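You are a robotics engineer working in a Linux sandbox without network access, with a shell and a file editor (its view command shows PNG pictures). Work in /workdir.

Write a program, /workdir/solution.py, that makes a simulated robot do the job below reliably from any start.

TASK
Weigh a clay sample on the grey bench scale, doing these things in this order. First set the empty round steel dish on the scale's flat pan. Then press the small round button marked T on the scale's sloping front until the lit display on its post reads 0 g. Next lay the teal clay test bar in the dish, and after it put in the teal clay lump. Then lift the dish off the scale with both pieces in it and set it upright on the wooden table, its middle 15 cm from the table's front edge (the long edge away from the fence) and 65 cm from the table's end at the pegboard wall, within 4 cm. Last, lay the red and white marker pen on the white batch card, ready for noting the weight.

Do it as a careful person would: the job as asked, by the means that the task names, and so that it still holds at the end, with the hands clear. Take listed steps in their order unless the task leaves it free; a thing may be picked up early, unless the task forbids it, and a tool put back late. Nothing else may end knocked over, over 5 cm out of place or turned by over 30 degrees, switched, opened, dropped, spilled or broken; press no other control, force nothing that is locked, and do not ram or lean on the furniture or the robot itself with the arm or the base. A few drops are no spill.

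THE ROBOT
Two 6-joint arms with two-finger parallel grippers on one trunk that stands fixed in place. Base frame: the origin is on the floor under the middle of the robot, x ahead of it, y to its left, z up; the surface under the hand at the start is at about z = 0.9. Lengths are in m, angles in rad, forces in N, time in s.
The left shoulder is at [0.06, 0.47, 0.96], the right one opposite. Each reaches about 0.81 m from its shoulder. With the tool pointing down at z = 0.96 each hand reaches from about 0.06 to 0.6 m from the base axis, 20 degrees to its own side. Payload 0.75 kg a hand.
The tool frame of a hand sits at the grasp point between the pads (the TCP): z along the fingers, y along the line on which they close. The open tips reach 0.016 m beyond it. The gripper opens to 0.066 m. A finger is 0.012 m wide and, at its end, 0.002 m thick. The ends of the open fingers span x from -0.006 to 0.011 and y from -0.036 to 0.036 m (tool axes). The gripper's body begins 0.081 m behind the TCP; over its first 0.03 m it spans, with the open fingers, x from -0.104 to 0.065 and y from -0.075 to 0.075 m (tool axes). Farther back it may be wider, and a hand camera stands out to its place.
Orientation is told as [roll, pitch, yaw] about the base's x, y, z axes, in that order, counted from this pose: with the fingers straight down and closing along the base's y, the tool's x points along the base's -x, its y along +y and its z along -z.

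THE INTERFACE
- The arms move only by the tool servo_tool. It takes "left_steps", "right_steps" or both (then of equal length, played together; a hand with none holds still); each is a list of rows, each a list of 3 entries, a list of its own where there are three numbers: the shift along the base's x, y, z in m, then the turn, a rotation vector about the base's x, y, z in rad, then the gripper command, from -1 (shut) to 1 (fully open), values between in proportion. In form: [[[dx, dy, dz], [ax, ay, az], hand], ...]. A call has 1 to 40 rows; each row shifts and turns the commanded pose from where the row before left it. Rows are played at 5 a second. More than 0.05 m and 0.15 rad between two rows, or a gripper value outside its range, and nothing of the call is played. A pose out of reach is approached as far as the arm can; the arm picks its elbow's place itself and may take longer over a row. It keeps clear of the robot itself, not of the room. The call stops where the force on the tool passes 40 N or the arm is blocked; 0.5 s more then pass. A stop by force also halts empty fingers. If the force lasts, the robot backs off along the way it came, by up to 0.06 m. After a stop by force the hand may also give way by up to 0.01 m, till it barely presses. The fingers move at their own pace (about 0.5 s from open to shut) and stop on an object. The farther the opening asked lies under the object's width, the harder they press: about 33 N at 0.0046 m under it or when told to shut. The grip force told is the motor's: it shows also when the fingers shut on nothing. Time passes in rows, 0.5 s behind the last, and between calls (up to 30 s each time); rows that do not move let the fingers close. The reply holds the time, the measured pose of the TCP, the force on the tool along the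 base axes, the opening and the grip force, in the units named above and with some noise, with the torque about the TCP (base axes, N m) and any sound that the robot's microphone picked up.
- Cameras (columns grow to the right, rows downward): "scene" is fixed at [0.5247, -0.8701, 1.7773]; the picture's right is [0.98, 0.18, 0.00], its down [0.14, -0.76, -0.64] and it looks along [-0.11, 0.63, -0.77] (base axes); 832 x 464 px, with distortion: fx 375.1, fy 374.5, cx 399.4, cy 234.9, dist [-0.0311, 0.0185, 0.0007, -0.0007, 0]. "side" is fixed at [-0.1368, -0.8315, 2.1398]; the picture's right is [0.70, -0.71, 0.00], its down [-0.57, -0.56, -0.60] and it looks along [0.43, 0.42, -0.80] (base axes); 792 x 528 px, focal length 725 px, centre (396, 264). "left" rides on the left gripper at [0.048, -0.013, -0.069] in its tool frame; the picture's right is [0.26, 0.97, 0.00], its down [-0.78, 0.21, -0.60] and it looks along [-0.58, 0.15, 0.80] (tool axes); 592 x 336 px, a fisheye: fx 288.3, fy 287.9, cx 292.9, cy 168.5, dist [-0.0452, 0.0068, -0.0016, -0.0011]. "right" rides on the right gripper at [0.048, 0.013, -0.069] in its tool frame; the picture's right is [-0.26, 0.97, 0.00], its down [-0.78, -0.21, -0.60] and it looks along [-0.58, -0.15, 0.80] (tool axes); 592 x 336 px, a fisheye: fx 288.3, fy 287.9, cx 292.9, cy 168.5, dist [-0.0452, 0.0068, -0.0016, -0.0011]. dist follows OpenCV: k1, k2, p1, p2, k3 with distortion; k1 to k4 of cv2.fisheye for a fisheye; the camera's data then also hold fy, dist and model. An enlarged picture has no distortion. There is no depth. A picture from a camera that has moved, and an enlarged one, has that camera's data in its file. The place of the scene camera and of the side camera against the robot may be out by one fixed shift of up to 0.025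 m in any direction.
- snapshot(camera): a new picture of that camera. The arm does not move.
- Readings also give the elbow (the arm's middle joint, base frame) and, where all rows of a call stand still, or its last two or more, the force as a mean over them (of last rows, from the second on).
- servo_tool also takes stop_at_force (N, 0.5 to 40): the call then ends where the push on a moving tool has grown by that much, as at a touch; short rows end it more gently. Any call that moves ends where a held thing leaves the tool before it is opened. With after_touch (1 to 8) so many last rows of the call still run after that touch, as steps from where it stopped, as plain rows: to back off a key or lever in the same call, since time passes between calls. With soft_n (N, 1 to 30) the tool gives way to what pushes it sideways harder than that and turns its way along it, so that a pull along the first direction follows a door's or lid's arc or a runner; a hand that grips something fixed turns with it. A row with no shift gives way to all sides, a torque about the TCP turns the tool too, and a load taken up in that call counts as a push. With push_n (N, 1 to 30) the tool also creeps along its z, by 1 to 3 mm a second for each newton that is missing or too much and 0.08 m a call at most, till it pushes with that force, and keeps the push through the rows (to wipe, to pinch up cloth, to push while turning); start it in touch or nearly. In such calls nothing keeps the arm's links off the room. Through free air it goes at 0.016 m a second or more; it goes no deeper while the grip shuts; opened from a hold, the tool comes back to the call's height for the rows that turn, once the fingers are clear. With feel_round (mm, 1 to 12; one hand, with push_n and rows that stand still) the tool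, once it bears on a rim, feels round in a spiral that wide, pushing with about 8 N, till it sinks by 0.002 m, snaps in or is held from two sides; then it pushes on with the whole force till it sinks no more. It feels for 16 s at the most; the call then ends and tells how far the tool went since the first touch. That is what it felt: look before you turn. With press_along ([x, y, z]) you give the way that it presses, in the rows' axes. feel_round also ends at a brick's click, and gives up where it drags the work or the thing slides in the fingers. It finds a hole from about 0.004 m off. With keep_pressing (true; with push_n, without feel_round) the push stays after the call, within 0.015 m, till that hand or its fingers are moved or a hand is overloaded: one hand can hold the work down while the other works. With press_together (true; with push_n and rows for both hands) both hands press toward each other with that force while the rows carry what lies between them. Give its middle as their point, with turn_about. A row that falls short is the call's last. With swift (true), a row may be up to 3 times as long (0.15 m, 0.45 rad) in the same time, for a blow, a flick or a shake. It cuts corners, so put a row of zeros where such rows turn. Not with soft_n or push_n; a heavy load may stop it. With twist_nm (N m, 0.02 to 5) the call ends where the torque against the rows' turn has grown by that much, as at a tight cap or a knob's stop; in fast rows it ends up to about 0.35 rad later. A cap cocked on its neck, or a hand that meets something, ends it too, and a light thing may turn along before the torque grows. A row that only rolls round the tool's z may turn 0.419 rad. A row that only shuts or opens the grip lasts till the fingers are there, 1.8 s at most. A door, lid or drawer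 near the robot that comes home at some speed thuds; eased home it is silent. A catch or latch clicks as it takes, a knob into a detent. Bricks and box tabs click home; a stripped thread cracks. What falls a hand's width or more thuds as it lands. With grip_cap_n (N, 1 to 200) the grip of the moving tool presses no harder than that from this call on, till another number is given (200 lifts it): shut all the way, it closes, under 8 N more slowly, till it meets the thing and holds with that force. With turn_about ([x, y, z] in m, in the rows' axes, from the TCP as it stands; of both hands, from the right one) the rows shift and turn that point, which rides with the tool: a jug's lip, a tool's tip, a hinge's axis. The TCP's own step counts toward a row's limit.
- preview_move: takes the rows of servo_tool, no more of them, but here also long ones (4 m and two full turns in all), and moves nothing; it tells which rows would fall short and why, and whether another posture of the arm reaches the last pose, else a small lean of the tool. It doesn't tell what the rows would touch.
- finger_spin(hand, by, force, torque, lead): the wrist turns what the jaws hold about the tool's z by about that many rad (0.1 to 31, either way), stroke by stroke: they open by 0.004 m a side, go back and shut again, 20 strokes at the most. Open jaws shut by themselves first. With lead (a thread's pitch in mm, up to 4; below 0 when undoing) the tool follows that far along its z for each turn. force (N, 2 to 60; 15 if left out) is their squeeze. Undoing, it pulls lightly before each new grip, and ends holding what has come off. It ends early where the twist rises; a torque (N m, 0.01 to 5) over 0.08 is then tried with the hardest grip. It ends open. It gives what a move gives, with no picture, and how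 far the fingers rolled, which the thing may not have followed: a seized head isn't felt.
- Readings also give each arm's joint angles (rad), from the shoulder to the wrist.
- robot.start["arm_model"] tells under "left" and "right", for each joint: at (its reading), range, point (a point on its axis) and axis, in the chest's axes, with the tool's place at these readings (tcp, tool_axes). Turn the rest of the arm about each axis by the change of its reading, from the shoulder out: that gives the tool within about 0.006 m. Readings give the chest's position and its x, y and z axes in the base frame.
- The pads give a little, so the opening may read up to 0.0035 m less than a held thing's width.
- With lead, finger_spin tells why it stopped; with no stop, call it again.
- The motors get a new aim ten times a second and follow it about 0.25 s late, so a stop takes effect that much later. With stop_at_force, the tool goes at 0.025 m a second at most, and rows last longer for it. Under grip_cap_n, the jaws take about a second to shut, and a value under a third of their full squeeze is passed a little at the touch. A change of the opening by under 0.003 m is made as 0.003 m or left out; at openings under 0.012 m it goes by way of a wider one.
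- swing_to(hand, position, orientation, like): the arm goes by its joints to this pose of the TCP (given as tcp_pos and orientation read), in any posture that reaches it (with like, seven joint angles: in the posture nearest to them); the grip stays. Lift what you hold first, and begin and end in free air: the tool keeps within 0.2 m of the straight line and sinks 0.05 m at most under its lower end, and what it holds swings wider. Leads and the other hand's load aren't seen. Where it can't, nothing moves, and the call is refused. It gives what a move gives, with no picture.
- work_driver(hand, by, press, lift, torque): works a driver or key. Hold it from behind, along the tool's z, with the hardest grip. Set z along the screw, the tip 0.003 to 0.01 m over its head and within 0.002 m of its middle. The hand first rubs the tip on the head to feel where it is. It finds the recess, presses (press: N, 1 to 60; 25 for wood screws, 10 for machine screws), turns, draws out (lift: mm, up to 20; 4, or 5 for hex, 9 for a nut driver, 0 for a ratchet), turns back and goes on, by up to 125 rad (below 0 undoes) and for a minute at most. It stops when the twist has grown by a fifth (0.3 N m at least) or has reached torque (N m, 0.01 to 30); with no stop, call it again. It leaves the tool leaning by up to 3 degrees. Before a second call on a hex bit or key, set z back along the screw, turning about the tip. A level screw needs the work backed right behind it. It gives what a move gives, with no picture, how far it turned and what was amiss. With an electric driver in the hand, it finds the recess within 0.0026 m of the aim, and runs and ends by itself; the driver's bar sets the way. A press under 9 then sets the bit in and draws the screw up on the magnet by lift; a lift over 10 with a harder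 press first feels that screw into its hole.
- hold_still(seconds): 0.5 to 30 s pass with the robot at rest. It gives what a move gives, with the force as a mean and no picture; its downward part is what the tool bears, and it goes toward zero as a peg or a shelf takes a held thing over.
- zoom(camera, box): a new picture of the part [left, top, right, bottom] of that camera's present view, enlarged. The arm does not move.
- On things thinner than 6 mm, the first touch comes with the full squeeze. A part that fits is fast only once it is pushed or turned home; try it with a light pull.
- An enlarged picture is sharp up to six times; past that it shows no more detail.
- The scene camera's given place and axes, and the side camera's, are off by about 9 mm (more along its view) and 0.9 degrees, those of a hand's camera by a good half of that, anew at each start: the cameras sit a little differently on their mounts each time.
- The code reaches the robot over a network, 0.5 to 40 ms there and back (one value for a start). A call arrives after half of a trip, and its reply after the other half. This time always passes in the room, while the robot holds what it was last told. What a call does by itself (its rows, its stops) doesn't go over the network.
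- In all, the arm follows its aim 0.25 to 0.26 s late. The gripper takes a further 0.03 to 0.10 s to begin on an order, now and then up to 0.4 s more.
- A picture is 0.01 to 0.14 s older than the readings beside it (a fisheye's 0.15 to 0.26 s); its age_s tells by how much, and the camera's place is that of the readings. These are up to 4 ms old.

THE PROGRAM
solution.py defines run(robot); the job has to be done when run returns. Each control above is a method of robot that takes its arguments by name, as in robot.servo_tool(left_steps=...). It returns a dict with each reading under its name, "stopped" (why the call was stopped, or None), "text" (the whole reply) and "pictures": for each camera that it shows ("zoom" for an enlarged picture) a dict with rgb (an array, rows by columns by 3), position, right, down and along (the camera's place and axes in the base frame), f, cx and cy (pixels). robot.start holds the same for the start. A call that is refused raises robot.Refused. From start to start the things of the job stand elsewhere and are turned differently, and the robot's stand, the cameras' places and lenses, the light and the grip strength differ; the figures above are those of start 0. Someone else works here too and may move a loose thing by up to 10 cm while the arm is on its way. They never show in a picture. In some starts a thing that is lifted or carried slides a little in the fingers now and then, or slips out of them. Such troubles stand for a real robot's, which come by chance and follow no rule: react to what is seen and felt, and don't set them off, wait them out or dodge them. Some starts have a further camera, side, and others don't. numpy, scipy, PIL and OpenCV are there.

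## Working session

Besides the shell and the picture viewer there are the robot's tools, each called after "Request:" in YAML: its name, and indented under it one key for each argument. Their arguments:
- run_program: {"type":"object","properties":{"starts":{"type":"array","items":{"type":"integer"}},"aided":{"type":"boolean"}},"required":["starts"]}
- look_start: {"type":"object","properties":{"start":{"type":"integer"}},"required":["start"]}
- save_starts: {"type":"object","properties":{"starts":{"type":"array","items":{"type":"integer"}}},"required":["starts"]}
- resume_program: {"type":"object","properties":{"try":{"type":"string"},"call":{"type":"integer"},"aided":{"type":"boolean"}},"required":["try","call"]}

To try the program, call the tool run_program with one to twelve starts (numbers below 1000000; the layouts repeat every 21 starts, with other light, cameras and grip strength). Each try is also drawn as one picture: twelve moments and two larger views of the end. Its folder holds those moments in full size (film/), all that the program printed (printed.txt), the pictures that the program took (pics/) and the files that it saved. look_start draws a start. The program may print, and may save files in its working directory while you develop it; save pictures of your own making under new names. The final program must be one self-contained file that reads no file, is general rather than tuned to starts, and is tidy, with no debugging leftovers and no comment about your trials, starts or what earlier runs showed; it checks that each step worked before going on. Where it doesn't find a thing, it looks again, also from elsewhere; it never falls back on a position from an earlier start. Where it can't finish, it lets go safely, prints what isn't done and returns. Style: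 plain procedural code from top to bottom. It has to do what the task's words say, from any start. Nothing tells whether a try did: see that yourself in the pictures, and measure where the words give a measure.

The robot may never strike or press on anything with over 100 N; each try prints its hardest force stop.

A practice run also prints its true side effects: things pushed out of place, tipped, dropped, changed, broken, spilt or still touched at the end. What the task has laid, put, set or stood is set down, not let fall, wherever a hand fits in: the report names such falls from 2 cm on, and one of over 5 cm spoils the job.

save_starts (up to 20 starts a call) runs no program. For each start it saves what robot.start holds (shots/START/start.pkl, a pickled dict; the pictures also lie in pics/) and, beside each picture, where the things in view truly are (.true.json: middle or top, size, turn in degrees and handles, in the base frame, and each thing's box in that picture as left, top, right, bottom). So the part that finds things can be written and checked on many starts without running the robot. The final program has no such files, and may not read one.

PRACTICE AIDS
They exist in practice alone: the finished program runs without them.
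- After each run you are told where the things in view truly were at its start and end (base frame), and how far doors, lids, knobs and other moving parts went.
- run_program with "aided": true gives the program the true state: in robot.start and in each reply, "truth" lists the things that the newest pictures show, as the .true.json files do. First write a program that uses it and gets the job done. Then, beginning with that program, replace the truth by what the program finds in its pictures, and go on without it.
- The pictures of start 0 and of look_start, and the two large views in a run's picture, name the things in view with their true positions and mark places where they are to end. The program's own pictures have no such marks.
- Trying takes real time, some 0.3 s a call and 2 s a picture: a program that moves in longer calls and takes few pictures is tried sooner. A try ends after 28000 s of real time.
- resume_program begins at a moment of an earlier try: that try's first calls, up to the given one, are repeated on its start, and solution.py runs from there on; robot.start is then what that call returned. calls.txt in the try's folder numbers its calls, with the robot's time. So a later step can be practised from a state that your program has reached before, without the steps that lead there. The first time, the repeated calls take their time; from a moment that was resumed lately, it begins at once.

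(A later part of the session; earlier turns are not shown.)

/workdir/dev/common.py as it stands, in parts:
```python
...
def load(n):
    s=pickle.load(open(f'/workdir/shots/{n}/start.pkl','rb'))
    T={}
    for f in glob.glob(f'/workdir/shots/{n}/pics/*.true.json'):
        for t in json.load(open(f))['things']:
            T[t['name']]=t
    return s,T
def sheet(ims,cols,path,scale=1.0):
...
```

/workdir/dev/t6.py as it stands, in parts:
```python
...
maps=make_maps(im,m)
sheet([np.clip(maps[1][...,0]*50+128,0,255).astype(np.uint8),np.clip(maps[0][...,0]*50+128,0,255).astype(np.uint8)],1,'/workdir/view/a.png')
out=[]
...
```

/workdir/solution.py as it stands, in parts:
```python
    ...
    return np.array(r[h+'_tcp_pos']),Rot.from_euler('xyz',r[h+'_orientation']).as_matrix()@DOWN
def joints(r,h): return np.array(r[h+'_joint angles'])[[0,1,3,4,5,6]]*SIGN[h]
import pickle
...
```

```bash
mkdir -p /workdir/dev/parts; cd /workdir/dev/parts; cat > 10_kin.py <<'E'
# ---------------------------------------------------------------- arm kinematics

SHOULDER = {"left": np.array([0.06, 0.47, 0.96]), "right": np.array([0.06, -0.47, 0.96])}
JOINT_SIGN = {"left": np.array([-1.0, 1, 1, -1, 1, -1]), "right": np.ones(6)}
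UPPER_ARM, UPPER_BEND, FOREARM, TOOL_LENGTH = 0.3059, 0.1974, 0.300, 0.200
JOINT_LOW = np.array([-1.6, -1.75, 0.035, -2.95, 0.25, -2.95])
JOINT_HIGH = np.array([1.6, 1.19, 2.9, 2.95, 2.13, 2.95])
WRIST_REACH = 0.599
DOWN = np.diag([-1.0, 1.0, -1.0])
UP = np.array([0.0, 0.0, 1.0])


def unit(v):
    return v / (np.linalg.norm(v, axis=-1, keepdims=True) + 1e-12)


def turn(vector):
    """Rotation matrices from rotation vectors."""
    vector = np.asarray(vector, float)
    return Rotation.from_rotvec(vector.reshape(-1, 3)).as_matrix().reshape(vector.shape + (3,))


def turn_vector(matrix):
    return Rotation.from_matrix(matrix).as_rotvec()


def about(axis, angle):
    """Rotation matrices about the x (0), y (1) or z (2) axis."""
    matrix = np.zeros(np.shape(angle) + (3, 3))
    i, j = (axis + 1) % 3, (axis + 2) % 3
    matrix[..., axis, axis] = 1
    matrix[..., i, i] = matrix[..., j, j] = np.cos(angle)
    matrix[..., j, i] = np.sin(angle)
    matrix[..., i, j] = -np.sin(angle)
    return matrix


def rotate(matrix, vector):
    return np.einsum("...ij,...j->...i", matrix, vector)


def arm_pose(hand, q):
    """TCP, tool axes and elbow for joint angles (any leading shape)."""
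    waist = about(2, q[..., 0])
    elbow = SHOULDER[hand] + UPPER_ARM * (waist @ about(1, q[..., 1] + UPPER_BEND))[..., 2]
    forearm = waist @ about(1, q[..., 1] + q[..., 2])
    axes = forearm @ about(2, q[..., 3]) @ about(1, q[..., 4]) @ about(2, q[..., 5])
    return elbow + FOREARM * forearm[..., 2] + TOOL_LENGTH * axes[..., 2], axes, elbow


def arm_joints(hand, tcp, axes):
    """Elbow-up joint angles for tool poses, and the length from shoulder to wrist."""
    wrist = tcp - TOOL_LENGTH * axes[..., 2] - SHOULDER[hand]
    stretch = np.linalg.norm(wrist, axis=-1)
    d = np.clip(stretch, 0.05, UPPER_ARM + FOREARM - 1e-4)
    waist = np.arctan2(wrist[..., 1], wrist[..., 0])
    line = np.arctan2(np.hypot(wrist[..., 0], wrist[..., 1]), wrist[..., 2])
    upper = line - np.arccos((UPPER_ARM ** 2 + d * d - FOREARM ** 2) / (2 * UPPER_ARM * d))
    fore = line + np.arccos((FOREARM ** 2 + d * d - UPPER_ARM ** 2) / (2 * FOREARM * d))
    m = np.swapaxes(about(2, waist) @ about(1, fore), -1, -2) @ axes
    q = np.stack([waist, upper - UPPER_BEND, fore - upper + UPPER_BEND,
                  np.arctan2(m[..., 1, 2], m[..., 0, 2]), np.arccos(np.clip(m[..., 2, 2], -1, 1)),
                  np.arctan2(m[..., 2, 1], -m[..., 2, 0])], -1)
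    return q, stretch


def read_joints(reply, hand):
    return np.array(reply[hand + "_joint angles"])[[0, 1, 3, 4, 5, 6]] * JOINT_SIGN[hand]


def tool_axes(heading, tilt, roll):
    """Fingers down, their tips tilted towards the heading, then rolled about the tool's z."""
    return about(2, heading) @ about(1, -np.asarray(tilt, float)) @ DOWN @ about(2, roll)


E
cat > 20_cam.py <<'E'
# ---------------------------------------------------------------- pictures

def camera_axes(picture):
    return np.stack([picture["right"], picture["down"], picture["along"]], 1)


def placed(picture, position, axes):
    return dict(picture, position=position, right=axes[:, 0], down=axes[:, 1], along=axes[:, 2])


def project(picture, points):
    """Pixel indices (column, row) of points; those behind the camera fall far outside."""
    x, y, z = np.moveaxis((points - picture["position"]) @ camera_axes(picture), -1, 0)
    if picture.get("model") == "fisheye":
        r = np.hypot(x, y) + 1e-12
        angle = np.arctan2(r, z)
        k, s = picture["dist"], angle * angle
        gain = angle * (1 + s * (k[0] + s * (k[1] + s * (k[2] + s * k[3])))) / r
        a, b, ahead = x * gain, y * gain, angle < 1.08
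    else:
        a, b = x / np.maximum(z, 1e-3), y / np.maximum(z, 1e-3)
        s = a * a + b * b
        ahead = (z > 0.01) & (s < 4)
        if "dist" in picture:
            k1, k2, p1, p2, k3 = picture["dist"]
            gain = 1 + s * (k1 + s * (k2 + s * k3))
            a, b = (a * gain + 2 * p1 * a * b + p2 * (s + 2 * a * a),
                    b * gain + 2 * p2 * a * b + p1 * (s + 2 * b * b))
    pixels = np.stack([picture["cx"] - 0.5 + picture["f"] * a,
                       picture["cy"] - 0.5 + picture.get("fy", picture["f"]) * b], -1)
    return np.where(ahead[..., None], pixels, -9999.0)


def in_picture(picture, pixels, border=2):
    rows, columns = picture["rgb"].shape[:2]
    return ((pixels >= border) & (pixels <= [columns - 1 - border, rows - 1 - border])).all(-1)


def sample(image, pixels):
    """Bilinear look-up of an image at pixels of any leading shape; zero outside."""
    flat = pixels.reshape(-1, 2).astype(np.float32)
    padded = np.zeros((-(-len(flat) // 1024) * 1024, 2), np.float32)
    padded[:len(flat)] = flat
    values = cv2.remap(image, padded.reshape(-1, 1024, 2), None, cv2.INTER_LINEAR)
    values = values.reshape((-1,) + image.shape[2:])[:len(flat)]
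    return values.reshape(pixels.shape[:-1] + image.shape[2:])


def plane_grid(low, high, step, z):
    """Points of a level plane; rows run along x and columns along y."""
    x, y = np.meshgrid(np.arange(low[0], high[0], step), np.arange(low[1], high[1], step), indexing="ij")
    return np.stack([x, y, np.full_like(x, z)], -1)


def top_view(picture, grid):
    """The picture as it falls on a plane grid, smoothed where it is finer than the grid."""
    middle = grid[len(grid) // 2, grid.shape[1] // 2]
    distance = min(np.linalg.norm(middle - picture["position"]), 1.5 * (picture["position"][2] - middle[2]))
    pixels_per_cell = picture["f"] * (grid[1, 0, 0] - grid[0, 0, 0]) / max(distance, 0.05)
    image = cv2.GaussianBlur(picture["rgb"].astype(np.float32), (0, 0), np.clip(0.35 * pixels_per_cell, 0.3, 2.5))
    return sample(image, project(picture, grid))


def hit_plane(origin, rays, z):
    return origin + rays * ((z - origin[..., 2:]) / np.minimum(rays[..., 2:], -0.02))


def chroma(image):
    """Two colour measures that do not depend on brightness: red over blue, and purple over green."""
    level = np.log(image.astype(np.float32) + 6)
    return np.stack([level[..., 0] - level[..., 2], level[..., 0] + level[..., 2] - 2 * level[..., 1]], -1)


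def disc(diameter):
    return cv2.getStructuringElement(cv2.MORPH_ELLIPSE, (diameter, diameter))


def grown(mask, diameter):
    return cv2.dilate(mask.astype(np.uint8), disc(diameter)) > 0


def shrunk(mask, diameter):
    return cv2.erode(mask.astype(np.uint8), disc(diameter)) > 0


E
cat > 30_cal.py <<'E'
# ---------------------------------------------------------------- calibration on the wood's grain
# Each hand picture is matched to the grain that the fixed cameras see. One fit then gives the
# true places of the fixed cameras, the zero offsets of the joints and the hand cameras' mounts.

MAP_LOW, MAP_STEP = np.array([0.1, -1.1]), 0.002
TABLE_MAP = plane_grid(MAP_LOW, (1.1, 1.1), MAP_STEP, TABLE_Z)
GRAIN_BANDS = [(2.0, 10.0), (0.9, 5.0)]
CALIBRATION = {"scene": slice(0, 6), "side": slice(6, 12), "left": slice(12, 24), "right": slice(24, 36)}
FIXED_SPREAD = [0.015] * 3 + [0.012] * 3
ARM_SPREAD = [0.012] * 3 + [0.035] * 3 + [0.004] * 3 + [0.006] * 3
CALIBRATION_SPREAD = np.array(FIXED_SPREAD * 2 + ARM_SPREAD * 2)


def corrected(picture, calibration):
    """The picture with its camera where the calibration says that it truly was."""
    name, (position, axes) = picture["camera"], picture["told"]
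    c = calibration[CALIBRATION[name]]
    if name in SHOULDER:
        tcp, tool, _ = arm_pose(name, np.stack([picture["joints"], picture["joints"] + c[:6]]))
        position = tcp[1] + tool[1] @ (tool[0].T @ (position - tcp[0]) + c[6:9])
        return placed(picture, position, tool[1] @ turn(c[9:]) @ tool[0].T @ axes)
    return placed(picture, position + c[:3], turn(c[3:]) @ axes)


def wood_colour(view, region):
    """Chroma and brightness of the wood: the commonest warm colour in a region of a top view."""
    colour, level = chroma(view[region]), view[region].mean(-1)
    warm = (level > 60) & (colour[:, 0] > 0.15)
    if warm.sum() < 500:
        return None
    warm &= colour[:, 0] > np.percentile(colour[warm, 0], 75) - 0.12
    return np.median(colour[warm], 0), np.median(level[warm])


def wood_mask(view, wood):
    """Bare table in a top view, knots and cracks included."""
    off = np.abs(chroma(cv2.GaussianBlur(view, (0, 0), 1.0)) - wood[0])
    mask = (off[..., 0] < 0.14) & (off[..., 1] < 0.09) & (view.mean(-1) > 0.45 * wood[1])
    return shrunk(grown(shrunk(mask, 3), 17), 21)


def grain(view, mask, band):
    """Band-passed brightness of even contrast, zero outside the mask."""
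    weight = mask.astype(np.float32)

    def smooth(values, sigma):
        return cv2.GaussianBlur(values * weight, (0, 0), sigma) / (cv2.GaussianBlur(weight, (0, 0), sigma) + 1e-4)

    level = np.log(view.mean(-1) + 6)
    detail = smooth(level, band[0]) - smooth(level, band[1])
    return detail / np.sqrt(smooth(detail * detail, 12) + 1e-4) * weight


def table_wood(picture, scale, reach):
    """Top view of the table from a picture, and its mask of bare wood within reach of the camera."""
    view = top_view(picture, TABLE_MAP)
    near = np.linalg.norm(TABLE_MAP[..., :2] - picture["position"][:2], axis=-1) < reach
    near &= (view.max(-1) > 0) & ~hidden_by_scale(picture["position"], TABLE_MAP, scale, 0.02)
    wood = wood_colour(view, near & (np.abs(TABLE_MAP[..., 0] - 0.6) < 0.3) & (np.abs(TABLE_MAP[..., 1]) < 0.7))
    return view, near & (wood_mask(view, wood) if wood else False)


def grain_map(picture, scale):
    """Per band: grain, its slopes along x and y, and where it is valid."""
    view, mask = table_wood(picture, scale, 3.0)
    layers = [grain(view, mask, band) for band in GRAIN_BANDS]
    return [np.dstack([g, *np.gradient(g, MAP_STEP), shrunk(mask, 3)]).astype(np.float32) for g in layers]


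def grain_rays(picture, scale):
    """Rays from a hand camera to bare wood, and the grain (per band) that each one sees."""
    view, mask = table_wood(picture, scale, min(0.5, 3 * (picture["position"][2] - TABLE_Z)))
    if mask.sum() < 3000:
        return None
    cells = tuple(np.random.default_rng(0).permutation(np.argwhere(mask))[:9000].T)
    return TABLE_MAP[cells] - picture["position"], [grain(view, mask, band)[cells] for band in GRAIN_BANDS]


def on_map(layer, points):
    return sample(layer, ((points[..., :2] - MAP_LOW) / MAP_STEP)[..., ::-1])


def slide_onto_grain(origin, rays, seen, layer, change, rounds):
    """Improves a camera's shift and turn so that its grain fits the map; gives the correlation too."""
    prior = np.array([0.025] * 3 + [0.06] * 3) ** -2.0
    for _ in range(rounds):
        points = hit_plane(origin + change[:3], rays @ turn(change[3:]).T, TABLE_Z)
        arms = points - origin - change[:3]
        mapped = on_map(layer, points)
        valid = mapped[:, 3] > 0.99
        if valid.mean() < 0.25:
            return change, 0.0, valid
        error = seen - mapped[:, 0]
        slope = np.c_[mapped[:, 1:3], -(mapped[:, 1:3] * arms[:, :2]).sum(1) / arms[:, 2]]
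        jacobian = np.c_[slope, np.cross(arms, slope)]
        weighted = jacobian.T * (valid * 300 / len(rays) / (1 + (error / 0.7) ** 2))
        change = change + np.linalg.solve(weighted @ jacobian + np.diag(prior), 1.5 * weighted @ error - prior * change)
    a, b = seen[valid], mapped[valid, 0]
    return change, a @ b / np.sqrt((a @ a) * (b @ b) + 1e-9), valid


def match_grain(picture, rays, seen, fixed, layers, wide):
    """Pairs of rays, from a hand picture and a fixed one, that meet on the table; or None."""
    origin = picture["position"]
    guesses = [np.zeros(6)]
    if wide:
        angles = np.radians(np.arange(-7.5, 7.6, 1.25))
        turns = np.stack(np.meshgrid(angles, angles, angles), -1).reshape(-1, 3)
        points = hit_plane(origin, np.swapaxes(turn(turns) @ rays[:900].T, 1, 2), TABLE_Z)
        coarse = layers[0][..., 0].copy()
        for shift in [(dx, dy, 0) for dx in (-0.02, 0, 0.02) for dy in (-0.02, 0.02)]:
            score = on_map(coarse, points + shift) @ seen[0][:900]
            guesses += [np.r_[shift, turns[k]] for k in np.argsort(-score)[:3]]
    tried = []
    for change in guesses:
        for band in (0, 1):
            change, fit, _ = slide_onto_grain(origin, rays[:2500], seen[band][:2500], layers[band], change, 8)
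        tried.append((fit, change))
    change = max(tried, key=lambda t: t[0])[1]
    change, fit, valid = slide_onto_grain(origin, rays, seen[1], layers[1], change, 20)
    if fit < 0.55:
        return None
    rays = rays[valid][:40]
    points = hit_plane(origin + change[:3], rays @ turn(change[3:]).T, TABLE_Z)
    return {"pictures": (picture, fixed), "fit": fit,
            "rays": (rays @ camera_axes(picture), (points - fixed["position"]) @ camera_axes(fixed))}


def match_misses(matches, calibration):
    """How far apart (x, y) the paired rays of each match land on the table."""
    cameras = {id(p): p for match in matches for p in match["pictures"]}
    cameras = {key: corrected(p, calibration) for key, p in cameras.items()}
    misses = []
    for match in matches:
        a, b = [hit_plane(cameras[id(p)]["position"], rays @ camera_axes(cameras[id(p)]).T, TABLE_Z)
                for p, rays in zip(match["pictures"], match["rays"])]
        misses.append((a - b)[:, :2])
    return np.array(misses)


def fit_calibration(matches, calibration):
    """Robust fit of all calibration figures; also gives each match's remaining miss."""
    spread = np.array([0.003, 0.008])
    for tolerance in (0.03, 0.015, 0.008, 0.004, 0.003, 0.002, 0.002, 0.002):
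        misses = match_misses(matches, calibration)
        size = np.sqrt(((misses * [1, 0.5]) ** 2).sum(-1).mean(-1))
        weight = (1 / (1 + (size / tolerance) ** 2))[:, None, None] / spread
        jacobian = np.stack([((match_misses(matches, calibration + step) - misses) * weight).ravel() / 1e-5
                             for step in 1e-5 * np.eye(len(calibration))], 1)
        prior = CALIBRATION_SPREAD ** -2.0
        calibration = calibration - np.linalg.solve(jacobian.T @ jacobian + np.diag(prior),
                                                    jacobian.T @ (misses * weight).ravel() + prior * calibration)
    return calibration, size


def calibrate(fixed_pictures, hand_pictures, scale):
    """The calibration, and how many pictures agree with it for each camera."""
    calibration = np.zeros(len(CALIBRATION_SPREAD))
    agreeing = {name: 0 for name in CALIBRATION}
    for wide in (True, False):
        fixed = [corrected(p, calibration) for p in fixed_pictures]
        maps = [grain_map(p, scale) for p in fixed]
        matches = []
        for picture in [corrected(p, calibration) for p in hand_pictures]:
            seen = grain_rays(picture, scale)
            if seen:
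                matches += [match_grain(picture, *seen, p, layers, wide) for p, layers in zip(fixed, maps)]
        matches = [m for m in matches if m]
        if not matches:
            return calibration, agreeing
        calibration, size = fit_calibration(matches, calibration)
    for name in agreeing:
        agreeing[name] = len({id(m["pictures"][0]) for m, miss in zip(matches, size)
                              if miss < 0.003 and name in [p["camera"] for p in m["pictures"]]})
    return calibration, agreeing


E
cat > 00_head.py <<'E'
"""Weighs a clay sample on the bench scale, then lays the marker pen on the batch card."""
import itertools

import cv2
import numpy as np
from scipy.optimize import minimize
from scipy.spatial.transform import Rotation

TABLE_Z = 0.9

E
cat > 25_scale.py <<'E'
SCALE_BOXES = [((-0.2, -0.16, 0.0), (0.125, 0.16, 0.105)), ((0.12, -0.02, 0.0), (0.16, 0.02, 0.32)), ((0.11, -0.1, 0.3), (0.16, 0.1, 0.42))]


def to_scale(scale, points):
    return (points - [scale[0], scale[1], TABLE_Z]) @ about(2, scale[2])


def hidden_by_scale(eye, points, scale, margin):
    eye, points = to_scale(scale, eye), to_scale(scale, points)
    inverse = 1 / (points - eye + 1e-9)
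    hidden = np.zeros(points.shape[:-1], bool)
    for low, high in SCALE_BOXES:
        a, b = (np.array(low) - margin - eye) * inverse, (np.array(high) + margin - eye) * inverse
        enter, leave = np.minimum(a, b).max(-1), np.maximum(a, b).min(-1)
        hidden |= (enter < leave) & (enter < 1) & (leave > 0)
    return hidden


E
cd ..; cat > build.sh <<'E'
#!/bin/bash
cd /workdir/dev; cat parts/[0-9]*.py > core.py
if [ -n "$1" ]; then cat core.py "$@" > ../solution.py; fi
E
chmod +x build.sh; ./build.sh; cat > t8.py <<'E'
from common import *
import core as C, time
log=pickle.load(open('/workdir/runs/004_start2/out.pkl','rb'))
def tag(p,name,r=None): return dict(p,camera=name,told=(p['position'],C.camera_axes(p)),joints=C.read_joints(r,name) if r else None)
fixed=[tag(l[1]['pictures'][l[0]],l[0]) for l in log if l[0] in('scene','side')]
hands=[tag(l[1]['pictures'][l[0]],l[0],l[5]) for l in log if l[0] in('left','right')]
np.set_printoptions(precision=2,suppress=True,linewidth=200)
for sel in (hands[:7]+hands[22:29],hands[7:14]+hands[29:36],hands):
    t=time.time(); cal,ag=C.calibrate(fixed,sel,np.array([0.51,-0.218,0])); print(time.time()-t,ag)
    for k in ('scene','side'): c=cal[C.CALIBRATION[k]]; print(k,c[:3]*1000,np.degrees(c[3:]))
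    for k in ('left','right'): c=cal[C.CALIBRATION[k]]; print(k,np.degrees(c[:6]),c[6:9]*1000,np.degrees(c[9:]))
zs=[C.corrected(tag(l[1]['pictures']['zoom'],l[0][4:]),cal) for l in log if l[0].startswith('zoom')]
pickle.dump(([C.corrected(p,cal) for p in fixed],[C.corrected(p,cal) for p in hands],zs),open('cal2.pkl','wb'))
E
python3 t8.py
```

```text
30.90345048904419 {'scene': 14, 'side': 13, 'left': 7, 'right': 7}
scene [-19.63   8.52  -8.36] [ 0.46  0.26 -1.36]
side [-11.14   4.69  -8.82] [ 0.21  0.11 -0.01]
left [-0.72  0.07  0.13  1.84  0.39 -0.68] [ 7.73 -3.82  0.14] [-0.23  0.51 -0.01]
right [-0.7   0.1  -0.43  2.58  1.88 -2.93] [ 2.23  1.59 -3.92] [ 0.22 -0.21 -0.09]
35.50190711021423 {'scene': 14, 'side': 14, 'left': 7, 'right': 7}
scene [-16.99  10.75  -5.93] [ 0.36  0.36 -1.24]
side [-13.2    8.13  -9.18] [0.08 0.02 0.02]
left [-0.68 -0.34  0.57  1.81  0.27 -0.77] [ 7.75 -4.48  0.5 ] [-0.34  0.51 -0.01]
right [-0.66  0.13 -0.06  2.53  1.45 -3.02] [ 2.65  1.69 -5.51] [ 0.06 -0.26 -0.1 ]
102.31325054168701 {'scene': 43, 'side': 43, 'left': 22, 'right': 22}
scene [-19.79   8.26  -7.02] [ 0.39  0.33 -1.41]
side [-13.     6.43  -7.86] [ 0.13  0.11 -0.12]
left [-0.85 -0.05  0.16  1.82  0.36 -0.75] [ 7.6  -4.18  0.76] [-0.32  0.55 -0.01]
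right [-0.91  0.04 -0.04  2.48  1.64 -3.06] [ 2.92  1.85 -5.77] [ 0.13 -0.3  -0.1 ]
```

```bash
cd /workdir/dev; cat > t9.py <<'E'
from common import *
import core as C
fixed,hands,zs=pickle.load(open('cal2.pkl','rb'))
def plane(cam,o,u,v,ur,vr,res):
    U,V=np.meshgrid(np.arange(*ur,res),np.arange(*vr,res))
    P=np.array(o)+U[...,None]*np.array(u)+V[...,None]*np.array(v)
    ps=[p for p in fixed+zs if p['camera']==cam] if isinstance(cam,str) else [cam]
    out=np.zeros(U.shape+(3,),np.uint8)
    for p in ps:
        px=C.project(p,P); m=C.in_picture(p,px); out[m]=C.sample(p['rgb'],px)[m]
    for a in np.arange(np.ceil(ur[0]/.02)*.02,ur[1],.02):
        for b in np.arange(np.ceil(vr[0]/.02)*.02,vr[1],.02):
            c=(int(round((a-ur[0])/res)),int(round((b-vr[0])/res)))
            big=abs(a*10-round(a*10))<1e-6 and abs(b*10-round(b*10))<1e-6
            cv2.circle(out,c,3 if big else 1,(255,0,0) if big else (0,0,255),-1)
            if big: cv2.putText(out,'%.1f,%.1f'%(a,b),(c[0]+3,c[1]-3),0,0.4,(255,0,0),1)
    return out
o=np.array([0.51,-0.218,0.9])
ims=[plane('scene',o+[0,-0.16,0],[1,0,0],[0,0,-1],(-.22,.2),(-.16,.04),0.0005),
plane('side',o+[0,0,0.105],[0,1,0],[1,0,0],(-.21,.21),(-.14,.14),0.0005),
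plane('scene',o+[0,0,0],[1,0,0],[0,0,-1],(-.0,.22),(-.5,.04),0.0008),
plane('side',o+[0.12,0,0],[0,-1,0],[0,0,-1],(-.21,.21),(-.46,-.2),0.0005),
np.hstack([plane(c,[0.551,0.144,0.942],[0,1,0],[1,0,0],(-.1,.1),(-.1,.1),0.0005) for c in ('scene','side')]),
np.hstack([plane(hands[k],[0.551,0.144,z],[0,1,0],[1,0,0],(-.1,.1),(-.1,.1),0.0005) for k,z in ((25,.942),(25,.902))]),
]
sheet(ims,2,'/workdir/view/a.png')
E
python3 t9.py
```

```text
(no output)
```

View /workdir/view/a.png

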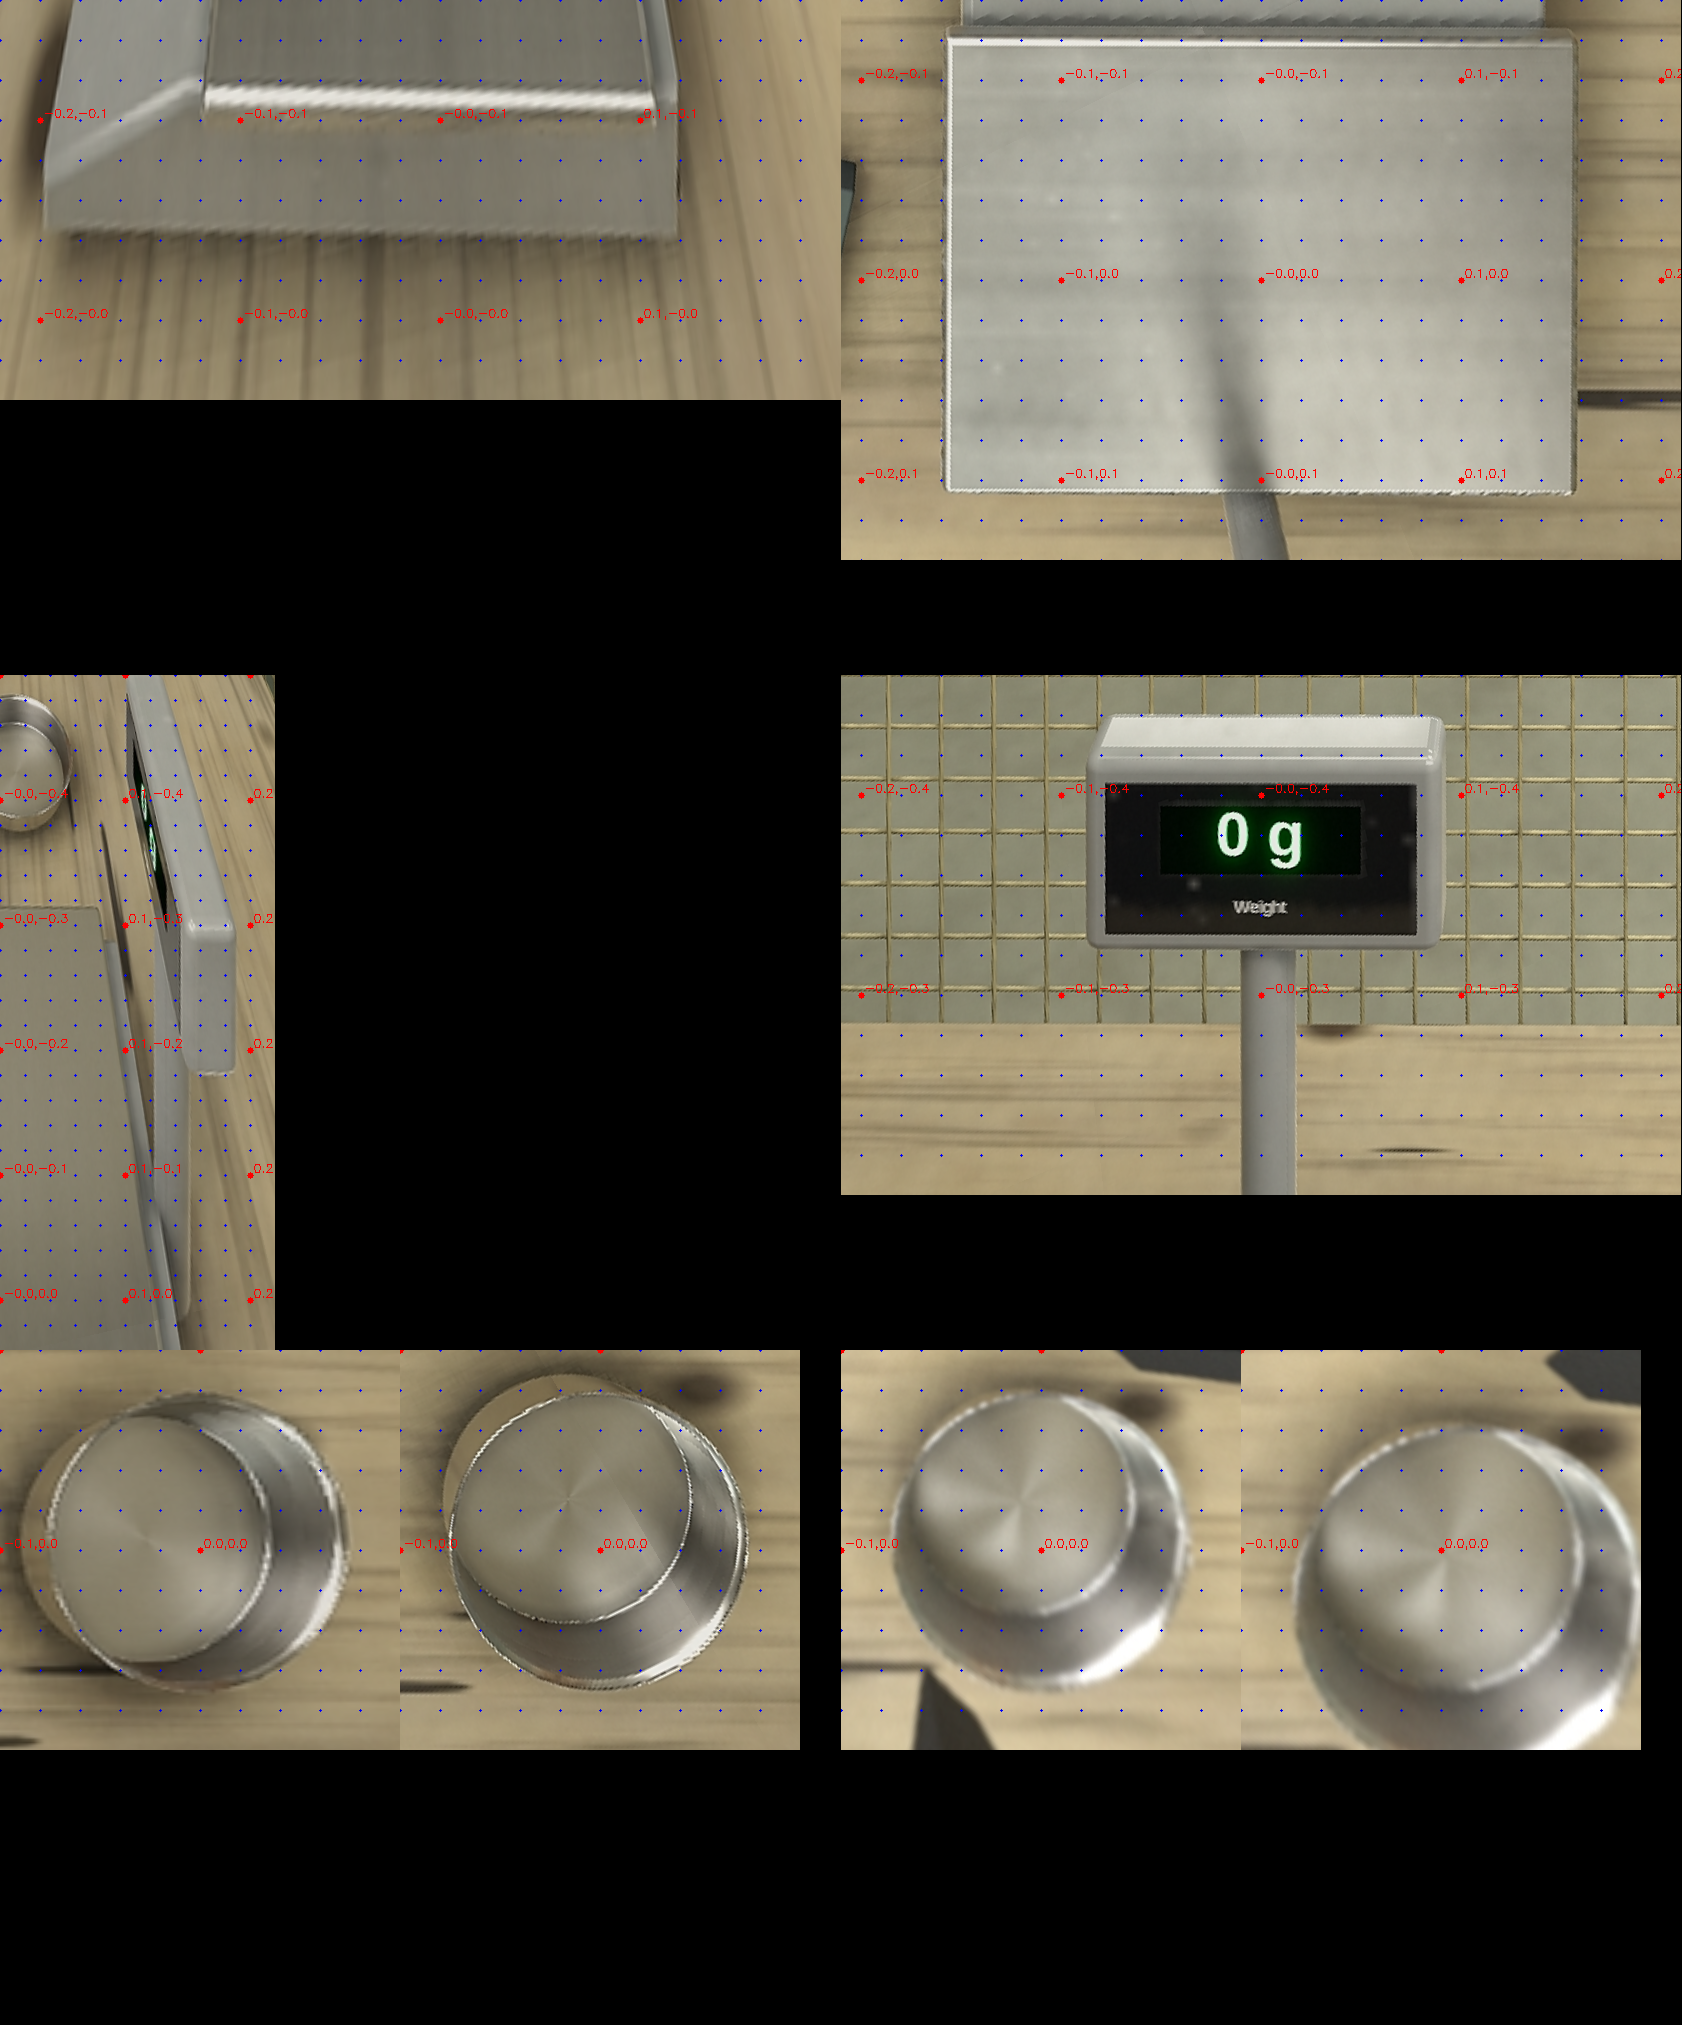

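```bash
cd /workdir/dev/parts; cat > 00_head.py <<'E'
"""Weighs a clay sample on the bench scale, then lays the marker pen on the batch card."""
import itertools

import cv2
import numpy as np
from scipy.optimize import minimize
from scipy.spatial.transform import Rotation

# ---------------------------------------------------------------- sizes of the things (m)

TABLE_Z = 0.9
GOAL_FROM_FRONT, GOAL_FROM_END = 0.15, 0.65
OPEN = 0.066

# The scale's own frame lies on the table under the middle of the pan; x runs towards the post.
PAN_TOP = 0.105
SCALE_BOXES = [((-0.2, -0.157, 0.0), (0.124, 0.157, PAN_TOP)),
               ((0.124, -0.016, 0.0), (0.156, 0.016, 0.33)),
               ((0.118, -0.092, 0.32), (0.162, 0.092, 0.42))]
BUTTON = np.array([-0.165, -0.06, 0.066])
BUTTON_AXIS = np.array([0.51, 0.0, -0.86])

DISH_HEIGHT, DISH_RIM, DISH_FLOOR, DISH_THICKNESS = 0.042, 0.0735, 0.066, 0.002
HALF_SIZE = {"bar": np.array([0.05, 0.015, 0.0125]), "lump": np.array([0.022, 0.019, 0.014]),
             "pen": np.array([0.0675, 0.009, 0.009]), "card": np.array([0.0635, 0.038, 0.001])}

E
cat > 25_scale.py <<'E'
def to_scale(scale, points):
    return (points - [scale[0], scale[1], TABLE_Z]) @ about(2, scale[2])


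def from_scale(scale, points):
    return np.asarray(points) @ about(2, scale[2]).T + [scale[0], scale[1], TABLE_Z]


def hidden_by_scale(eye, points, scale, margin):
    """Which points the scale, grown by a margin, hides from the eye."""
    eye = to_scale(scale, eye).astype(np.float32)
    inverse = 1 / (to_scale(scale, points).astype(np.float32) - eye + np.float32(1e-9))
    hidden = np.zeros(points.shape[:-1], bool)
    for low, high in SCALE_BOXES:
        enter, leave = np.float32(0), np.float32(1)
        for k in range(3):
            a, b = [inverse[..., k] * np.float32(side - eye[k]) for side in (low[k] - margin, high[k] + margin)]
            enter, leave = np.maximum(enter, np.minimum(a, b)), np.minimum(leave, np.maximum(a, b))
        hidden |= enter < leave
    return hidden


E
cat > 50_clear.py <<'E'
# ---------------------------------------------------------------- keeping clear

def hand_balls(opening):
    """Balls (x, y, z, radius) in the tool's frame that cover the fingers, the gripper and the wrist."""
    balls = []
    for side in (-1, 1):
        for z, back, front, radius in [(0.0135, -0.003, 0.008, 0.0025), (0.005, -0.005, 0.01, 0.0035),
                                       (-0.007, -0.009, 0.013, 0.005), (-0.02, -0.013, 0.017, 0.007),
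                                       (-0.035, -0.017, 0.022, 0.009), (-0.052, -0.02, 0.026, 0.013),
                                       (-0.07, -0.02, 0.022, 0.015)]:
            balls += [(x, side * (opening / 2 + radius), z, radius) for x in (back, (back + front) / 2, front)]
    balls += [(x, y, -0.091, 0.011) for x in (-0.018, 0.018) for y in (-0.064, -0.04, 0.04, 0.064)]
    balls += [(0.052, y, -0.076, 0.015) for y in (-0.013, 0.013)]
    balls += [(x, y, z, 0.016) for x, z in ((-0.095, -0.11), (-0.072, -0.119)) for y in (-0.011, 0.011)]
    balls += [(0, 0, -0.115, 0.04), (0, 0, -0.16, 0.035), (0, 0, -0.2, 0.04)]
    return np.array(balls)


def box_distance(points, low, high):
    outside = np.maximum(np.asarray(low) - points, points - np.asarray(high))
    return np.linalg.norm(np.maximum(outside, 0), axis=-1) + np.minimum(outside.max(-1), 0)


def scale_distance(scale, points):
    local = to_scale(scale, points)
    body, post, display = [box_distance(local, *box) for box in SCALE_BOXES]
    slope = np.minimum((BUTTON - local) @ BUTTON_AXIS - 0.002, box_distance(local, (-0.12, -0.2, 0), (0.2, 0.2, 0.2)))
    return np.minimum(np.maximum(body, slope), np.minimum(post, display))


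def dish_distance(base, points):
    radius = np.linalg.norm(points[..., :2] - base[:2], axis=-1)
    height = points[..., 2] - base[2]
    level = np.clip(height, 0, DISH_HEIGHT)
    wall = DISH_FLOOR + 0.001 + (DISH_RIM - DISH_FLOOR - 0.002) * level / DISH_HEIGHT
    return np.hypot(radius - wall, height - level) - 0.0015


def room_distance(world, points, ignore=()):
    """Distance from points to the nearest thing that is known to be there."""
    nearest = world["end"] - points[..., 1]
    if "table" not in ignore:
        nearest = np.minimum(nearest, points[..., 2] - TABLE_Z)
    if "scale" not in ignore:
        nearest = np.minimum(nearest, scale_distance(world["scale"], points))
    if "dish" not in ignore and world.get("dish") is not None:
        nearest = np.minimum(nearest, dish_distance(world["dish"], points))
    for name in ("bar", "lump", "pen"):
        if name not in ignore and world.get(name) is not None:
            local = (points - world[name][:3]) @ about(2, world[name][3])
            rounding = 0.01 if name == "lump" else 0.0
            half = HALF_SIZE[name] - rounding
            nearest = np.minimum(nearest, box_distance(local, -half, half) - rounding)
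    for x, y, radius, height in world["clutter"]:
        aside = np.hypot(points[..., 0] - x, points[..., 1] - y) - radius
        nearest = np.minimum(nearest, np.maximum(aside, points[..., 2] - TABLE_Z - height))
    return nearest


def ball_clearance(world, tcp, axes, balls, ignore=()):
    points = tcp[..., None, :] + balls[:, :3] @ np.swapaxes(axes, -1, -2)
    return (room_distance(world, points, ignore) - balls[:, 3]).min(-1)


def arm_clearance(world, hand, q, balls, ignore=()):
    """Least gap between the room and the hand's balls or the forearm."""
    tcp, axes, elbow = arm_pose(hand, q)
    wrist = tcp - TOOL_LENGTH * axes[..., 2]
    forearm = elbow[..., None, :] + np.linspace(0.2, 0.85, 4)[:, None] * (wrist - elbow)[..., None, :]
    return np.minimum(ball_clearance(world, tcp, axes, balls, ignore), room_distance(world, forearm).min(-1) - 0.04)


def reach(world, hand, tcp, axes):
    """True joint angles for true tool poses, whether the arm can take them, and its stretch."""
    q, stretch = arm_joints(hand, tcp, axes)
    motors = q - joint_offsets(world, hand)
    possible = (stretch < WRIST_REACH) & (stretch > 0.2) & ((motors > JOINT_LOW) & (motors < JOINT_HIGH)).all(-1)
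    return q, possible, stretch


def joint_offsets(world, hand):
    return world["calibration"][CALIBRATION[hand]][:6]


def joint_line(corners, steps=14):
    """Joint paths through the given corners (the last axis but one), straight between them."""
    part = np.linspace(0, 1, steps + 1)[1:, None]
    legs = [corners[..., k, None, :] * (1 - part) + corners[..., k + 1, None, :] * part
            for k in range(corners.shape[-2] - 1)]
    return np.concatenate([corners[..., :1, :]] + legs, -2)


def keeps_clear(gaps, wanted):
    """Whether paths keep the wanted gap, leaving out the way off their start and on to their end."""
    part = np.linspace(0, 1, gaps.shape[-1])
    needed = np.minimum(np.minimum(gaps[..., :1], wanted) - 0.002 + 0.1 * part,
                        np.minimum(gaps[..., -1:], wanted) - 0.002 + 0.1 * (1 - part))
    return (gaps >= np.minimum(needed, wanted - 0.002)).all(-1)


def free_path(world, hand, start, end, balls):
    """The corners of a clear joint path, by way of raised and drawn-in poses if need be; or None."""
    def eased(q, rise, inward):
        tcp, axes, _ = arm_pose(hand, q)
        tcp = tcp + rise * UP - inward * np.r_[unit((tcp - SHOULDER[hand])[:2]), 0]
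        q, possible, _ = reach(world, hand, tcp, axes)
        return q if possible else None

    routes = [[start, end]]
    for rise, inward in [(0.04, 0.01), (0.08, 0.03), (0.12, 0.06), (0.06, 0.1), (0.17, 0.1), (0.12, 0.18), (0.2, 0.2)]:
        first, last = eased(start, rise, inward), eased(end, rise, inward)
        routes += [[start] + [q for q in via if q is not None] + [end] for via in ([first], [last], [first, last])]
    home = reach(world, hand, *park_pose(world, hand))[0]
    routes += [route[:2] + [home] + route[-2:] for route in routes if len(route) == 4] + [[start, home, end]]
    for wanted in (0.04, 0.025, 0.012):
        for route in routes:
            if keeps_clear(arm_clearance(world, hand, joint_line(np.array(route)), balls), wanted):
                return np.array(route)
    return None


def park_pose(world, hand):
    return SHOULDER[hand] + [0.19, 0.0, 0.18], DOWN


E
cat > 60_move.py <<'E'
# ---------------------------------------------------------------- moving and looking

def true_joints(world, hand):
    return read_joints(world["reply"], hand) + joint_offsets(world, hand)


def true_pose(world, hand):
    return arm_pose(hand, true_joints(world, hand))[:2]


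def grip_value(opening):
    return float(np.clip(2 * opening / OPEN - 1, -1, 1))


def send(world, hand, rows, **options):
    """Plays rows in as many calls as they need; gives the reason if one was stopped."""
    for first in range(0, len(rows), 40):
        world["reply"] = world["robot"].servo_tool(**{hand + "_steps": rows[first:first + 40]}, **options)
        if world["reply"]["stopped"]:
            return world["reply"]["stopped"]
    return None


def follow(world, hand, path, speed):
    """Moves along a path of true joint angles from where the arm is, with a soft start and stop."""
    motors = path - joint_offsets(world, hand)
    tcp, axes, _ = arm_pose(hand, motors)
    shifts = np.linalg.norm(np.diff(tcp, axis=0), axis=1)
    turns = np.linalg.norm(turn_vector(axes[1:] @ np.swapaxes(axes[:-1], 1, 2)), axis=1)
    swings = np.abs(np.diff(motors, axis=0)).max(1)
    length = np.r_[0, np.cumsum(np.maximum(shifts, np.maximum(turns, swings) / 4) + 1e-9)]
    count = int(np.ceil(length[-1] / (0.2 * speed))) + 2
    pace = np.minimum(np.minimum(np.arange(1, count + 1), np.arange(count, 0, -1)), 3)
    places = np.r_[0, np.cumsum(pace)] / pace.sum() * length[-1]
    tcp, axes, _ = arm_pose(hand, np.stack([np.interp(places, length, joint) for joint in motors.T], 1))
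    turns = turn_vector(axes[1:] @ np.swapaxes(axes[:-1], 1, 2))
    grip = grip_value(world["opening"][hand])
    return send(world, hand, [[s.tolist(), t.tolist(), grip] for s, t in zip(np.diff(tcp, axis=0), turns)])


def straight(world, hand, tcp, axes, speed=0.06):
    """Moves the tool straight from where it is to a pose near by."""
    here, facing = true_pose(world, hand)
    part = np.linspace(0, 1, 9)[:, None]
    path, _ = arm_joints(hand, here + part * (tcp - here), turn(part * turn_vector(axes @ facing.T)) @ facing)
    return follow(world, hand, np.unwrap(path, axis=0), speed)


def settle(world, hand, tcp, axes, within=0.002, rounds=4):
    """Takes out what the soft joints have left of the way to a pose."""
    for _ in range(rounds):
        here, facing = true_pose(world, hand)
        if np.linalg.norm(tcp - here) < within and np.linalg.norm(turn_vector(axes @ facing.T)) < 12 * within:
            break
        stopped = straight(world, hand, tcp, axes)
        if stopped:
            return stopped
    return None


def travel(world, hand, tcp, axes):
    """Takes the empty hand to a pose by a clear way; tells whether it got there."""
    end, possible, _ = reach(world, hand, tcp, axes)
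    for _ in range(3 if possible else 0):
        route = free_path(world, hand, true_joints(world, hand), end, hand_balls(world["opening"][hand]))
        if route is None:
            return False
        legs = (follow(world, hand, joint_line(np.array([true_joints(world, hand), q])), 0.14) for q in route[1:])
        if not any(legs):
            return True
    return False


def set_fingers(world, hand, opening, **options):
    world["opening"][hand] = opening
    return send(world, hand, [[[0, 0, 0], [0, 0, 0], grip_value(opening)]], **options)


def tagged(world, picture, camera):
    """A picture with its camera's name, told place and arm readings, and corrected."""
    joints = read_joints(world["reply"], camera) if camera in SHOULDER else None
    told = (np.array(picture["position"]), camera_axes(picture))
    return corrected(dict(picture, camera=camera, told=told, joints=joints), world["calibration"])


def snapshot(world, camera):
    return tagged(world, world["robot"].snapshot(camera=camera)["pictures"][camera], camera)


def close_up(world, camera, centre, radius):
    """An enlarged picture of a fixed camera around a point, or None if that is out of its view."""
    whole = corrected(world["fixed"][camera], world["calibration"])
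    middle = project(whole, centre)
    if not in_picture(whole, middle, -20):
        return None
    size = np.array(whole["rgb"].shape[1::-1], float)
    half = size / size[1] * max(whole["f"] * radius / np.linalg.norm(centre - whole["position"]), size[1] / 12)
    half = np.minimum(half, size / 2)
    middle = np.clip(middle, half, size - half)
    box = [int(v) for v in np.r_[middle - half, middle + half]]
    return tagged(world, world["robot"].zoom(camera=camera, box=box)["pictures"]["zoom"], camera)


E
cat > 70_survey.py <<'E'
# ---------------------------------------------------------------- first look round

# Per pose: distance from the shoulder, y away from the scale, height, and heading (away from the
# scale), tilt and roll of the tool in degrees.
SURVEY_POSES = [(0.33, 0.30, 1.15, 0, 0, 0), (0.45, 0.28, 1.09, 0, 0, 70), (0.50, 0.36, 1.07, 75, 25, 20),
                (0.70, 0.34, 1.04, 0, 42, 60), (0.60, 0.33, 1.04, 0, 18, 0), (0.66, 0.38, 1.06, 0, 35, -70),
                (0.48, 0.42, 1.08, -80, 25, 0), (0.40, 0.38, 1.10, 0, -10, -75)]


def survey_pictures(world, hand, poses):
    """Hand pictures of the bare table on that hand's side of the scale, from unlike postures."""
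    side = np.sign(SHOULDER[hand][1])
    pictures = []
    for distance, away, z, heading, tilt, roll in poses:
        dy = np.clip(world["scale"][1] + side * away - SHOULDER[hand][1], -0.8 * distance, 0.8 * distance)
        dx = np.sqrt(distance ** 2 - dy ** 2)
        tcp = np.array([SHOULDER[hand][0] + dx, SHOULDER[hand][1] + dy, z])
        axes = tool_axes(np.arctan2(dy, dx) + side * np.radians(heading), np.radians(tilt), np.radians(roll))
        q, possible, _ = reach(world, hand, tcp, axes)
        if possible and arm_clearance(world, hand, q, hand_balls(OPEN)) > 0.06 and travel(world, hand, tcp, axes):
            pictures.append(snapshot(world, hand))
    return pictures


E
cd ..; cat > rec.py <<'E'


# ---- development only
import pickle, time, sys
class Recorder:
    def __init__(self, robot):
        self.robot=robot; self.start=robot.start; self.Refused=robot.Refused; self.log=[('start',{},self.slim(robot.start))]
    def slim(self,r):
        r=dict(r); r.pop('text',None)
        r['pictures']={k:dict(p,rgb=cv2.imencode('.png',p['rgb'])[1]) for k,p in r.get('pictures',{}).items()}
        return r
    def __getattr__(self,name):
        def call(**kw):
            r=getattr(self.robot,name)(**kw); self.log.append((name,kw,self.slim(r)))
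            if r.get('stopped'): print('   [call %d stopped: %s]'%(len(self.log)-1,r['stopped']))
            for k,v in r.items():
                if 'reach' in k or 'sound' in k or 'heard' in k: print('   [call %d %s: %s]'%(len(self.log)-1,k,v))
            return r
        return call
    def save(self): pickle.dump(self.log,open('log.pkl','wb'))
np.set_printoptions(precision=3,suppress=True,linewidth=200)
E
cat > exp1.py <<'E'
def run(robot):
    robot=Recorder(robot)
    try:
        T={t['name']:t for t in robot.start['truth']}
        world=dict(robot=robot,reply=robot.start,calibration=np.zeros(36),opening={'left':OPEN,'right':OPEN},clutter=[],end=0.68,
                   scale=np.r_[T['bench scale pan']['top'][:2],0])
        world['end']=max(0.68,world['reply']['left_tcp_pos'][1]+0.15)
        world['fixed']={c:tagged(world,p,c) for c,p in robot.start['pictures'].items() if c not in SHOULDER}
        for h in SHOULDER: print(travel(world,h,*park_pose(world,h)))
        for c in world['fixed']: snapshot(world,c)
        for c in world['fixed']:
            close_up(world,c,np.array(T['steel parts dish']['centre']),0.15)
            close_up(world,c,np.array(T['clay test bar']['centre'])+[0,-0.08,0],0.22)
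            close_up(world,c,np.array(T['bench scale']['centre']),0.3)
        for h in SHOULDER:
            for k,pose in enumerate(SURVEY_POSES):
                p=survey_pictures(world,h,[pose]); print(h,k,len(p),world['reply']['t'],world['reply'][h+'_force'])
                if h=='right' and k in (1,3,4) and abs(T['bench scale pan']['top'][1]+0.11)<0.005:
                    for c in world['fixed']: close_up(world,c,true_pose(world,h)[0]+[0,0,0.07],0.14)
            print(travel(world,h,*park_pose(world,h)))
    finally: robot.save()
E
./build.sh rec.py exp1.py
```

```text
(no output)
```

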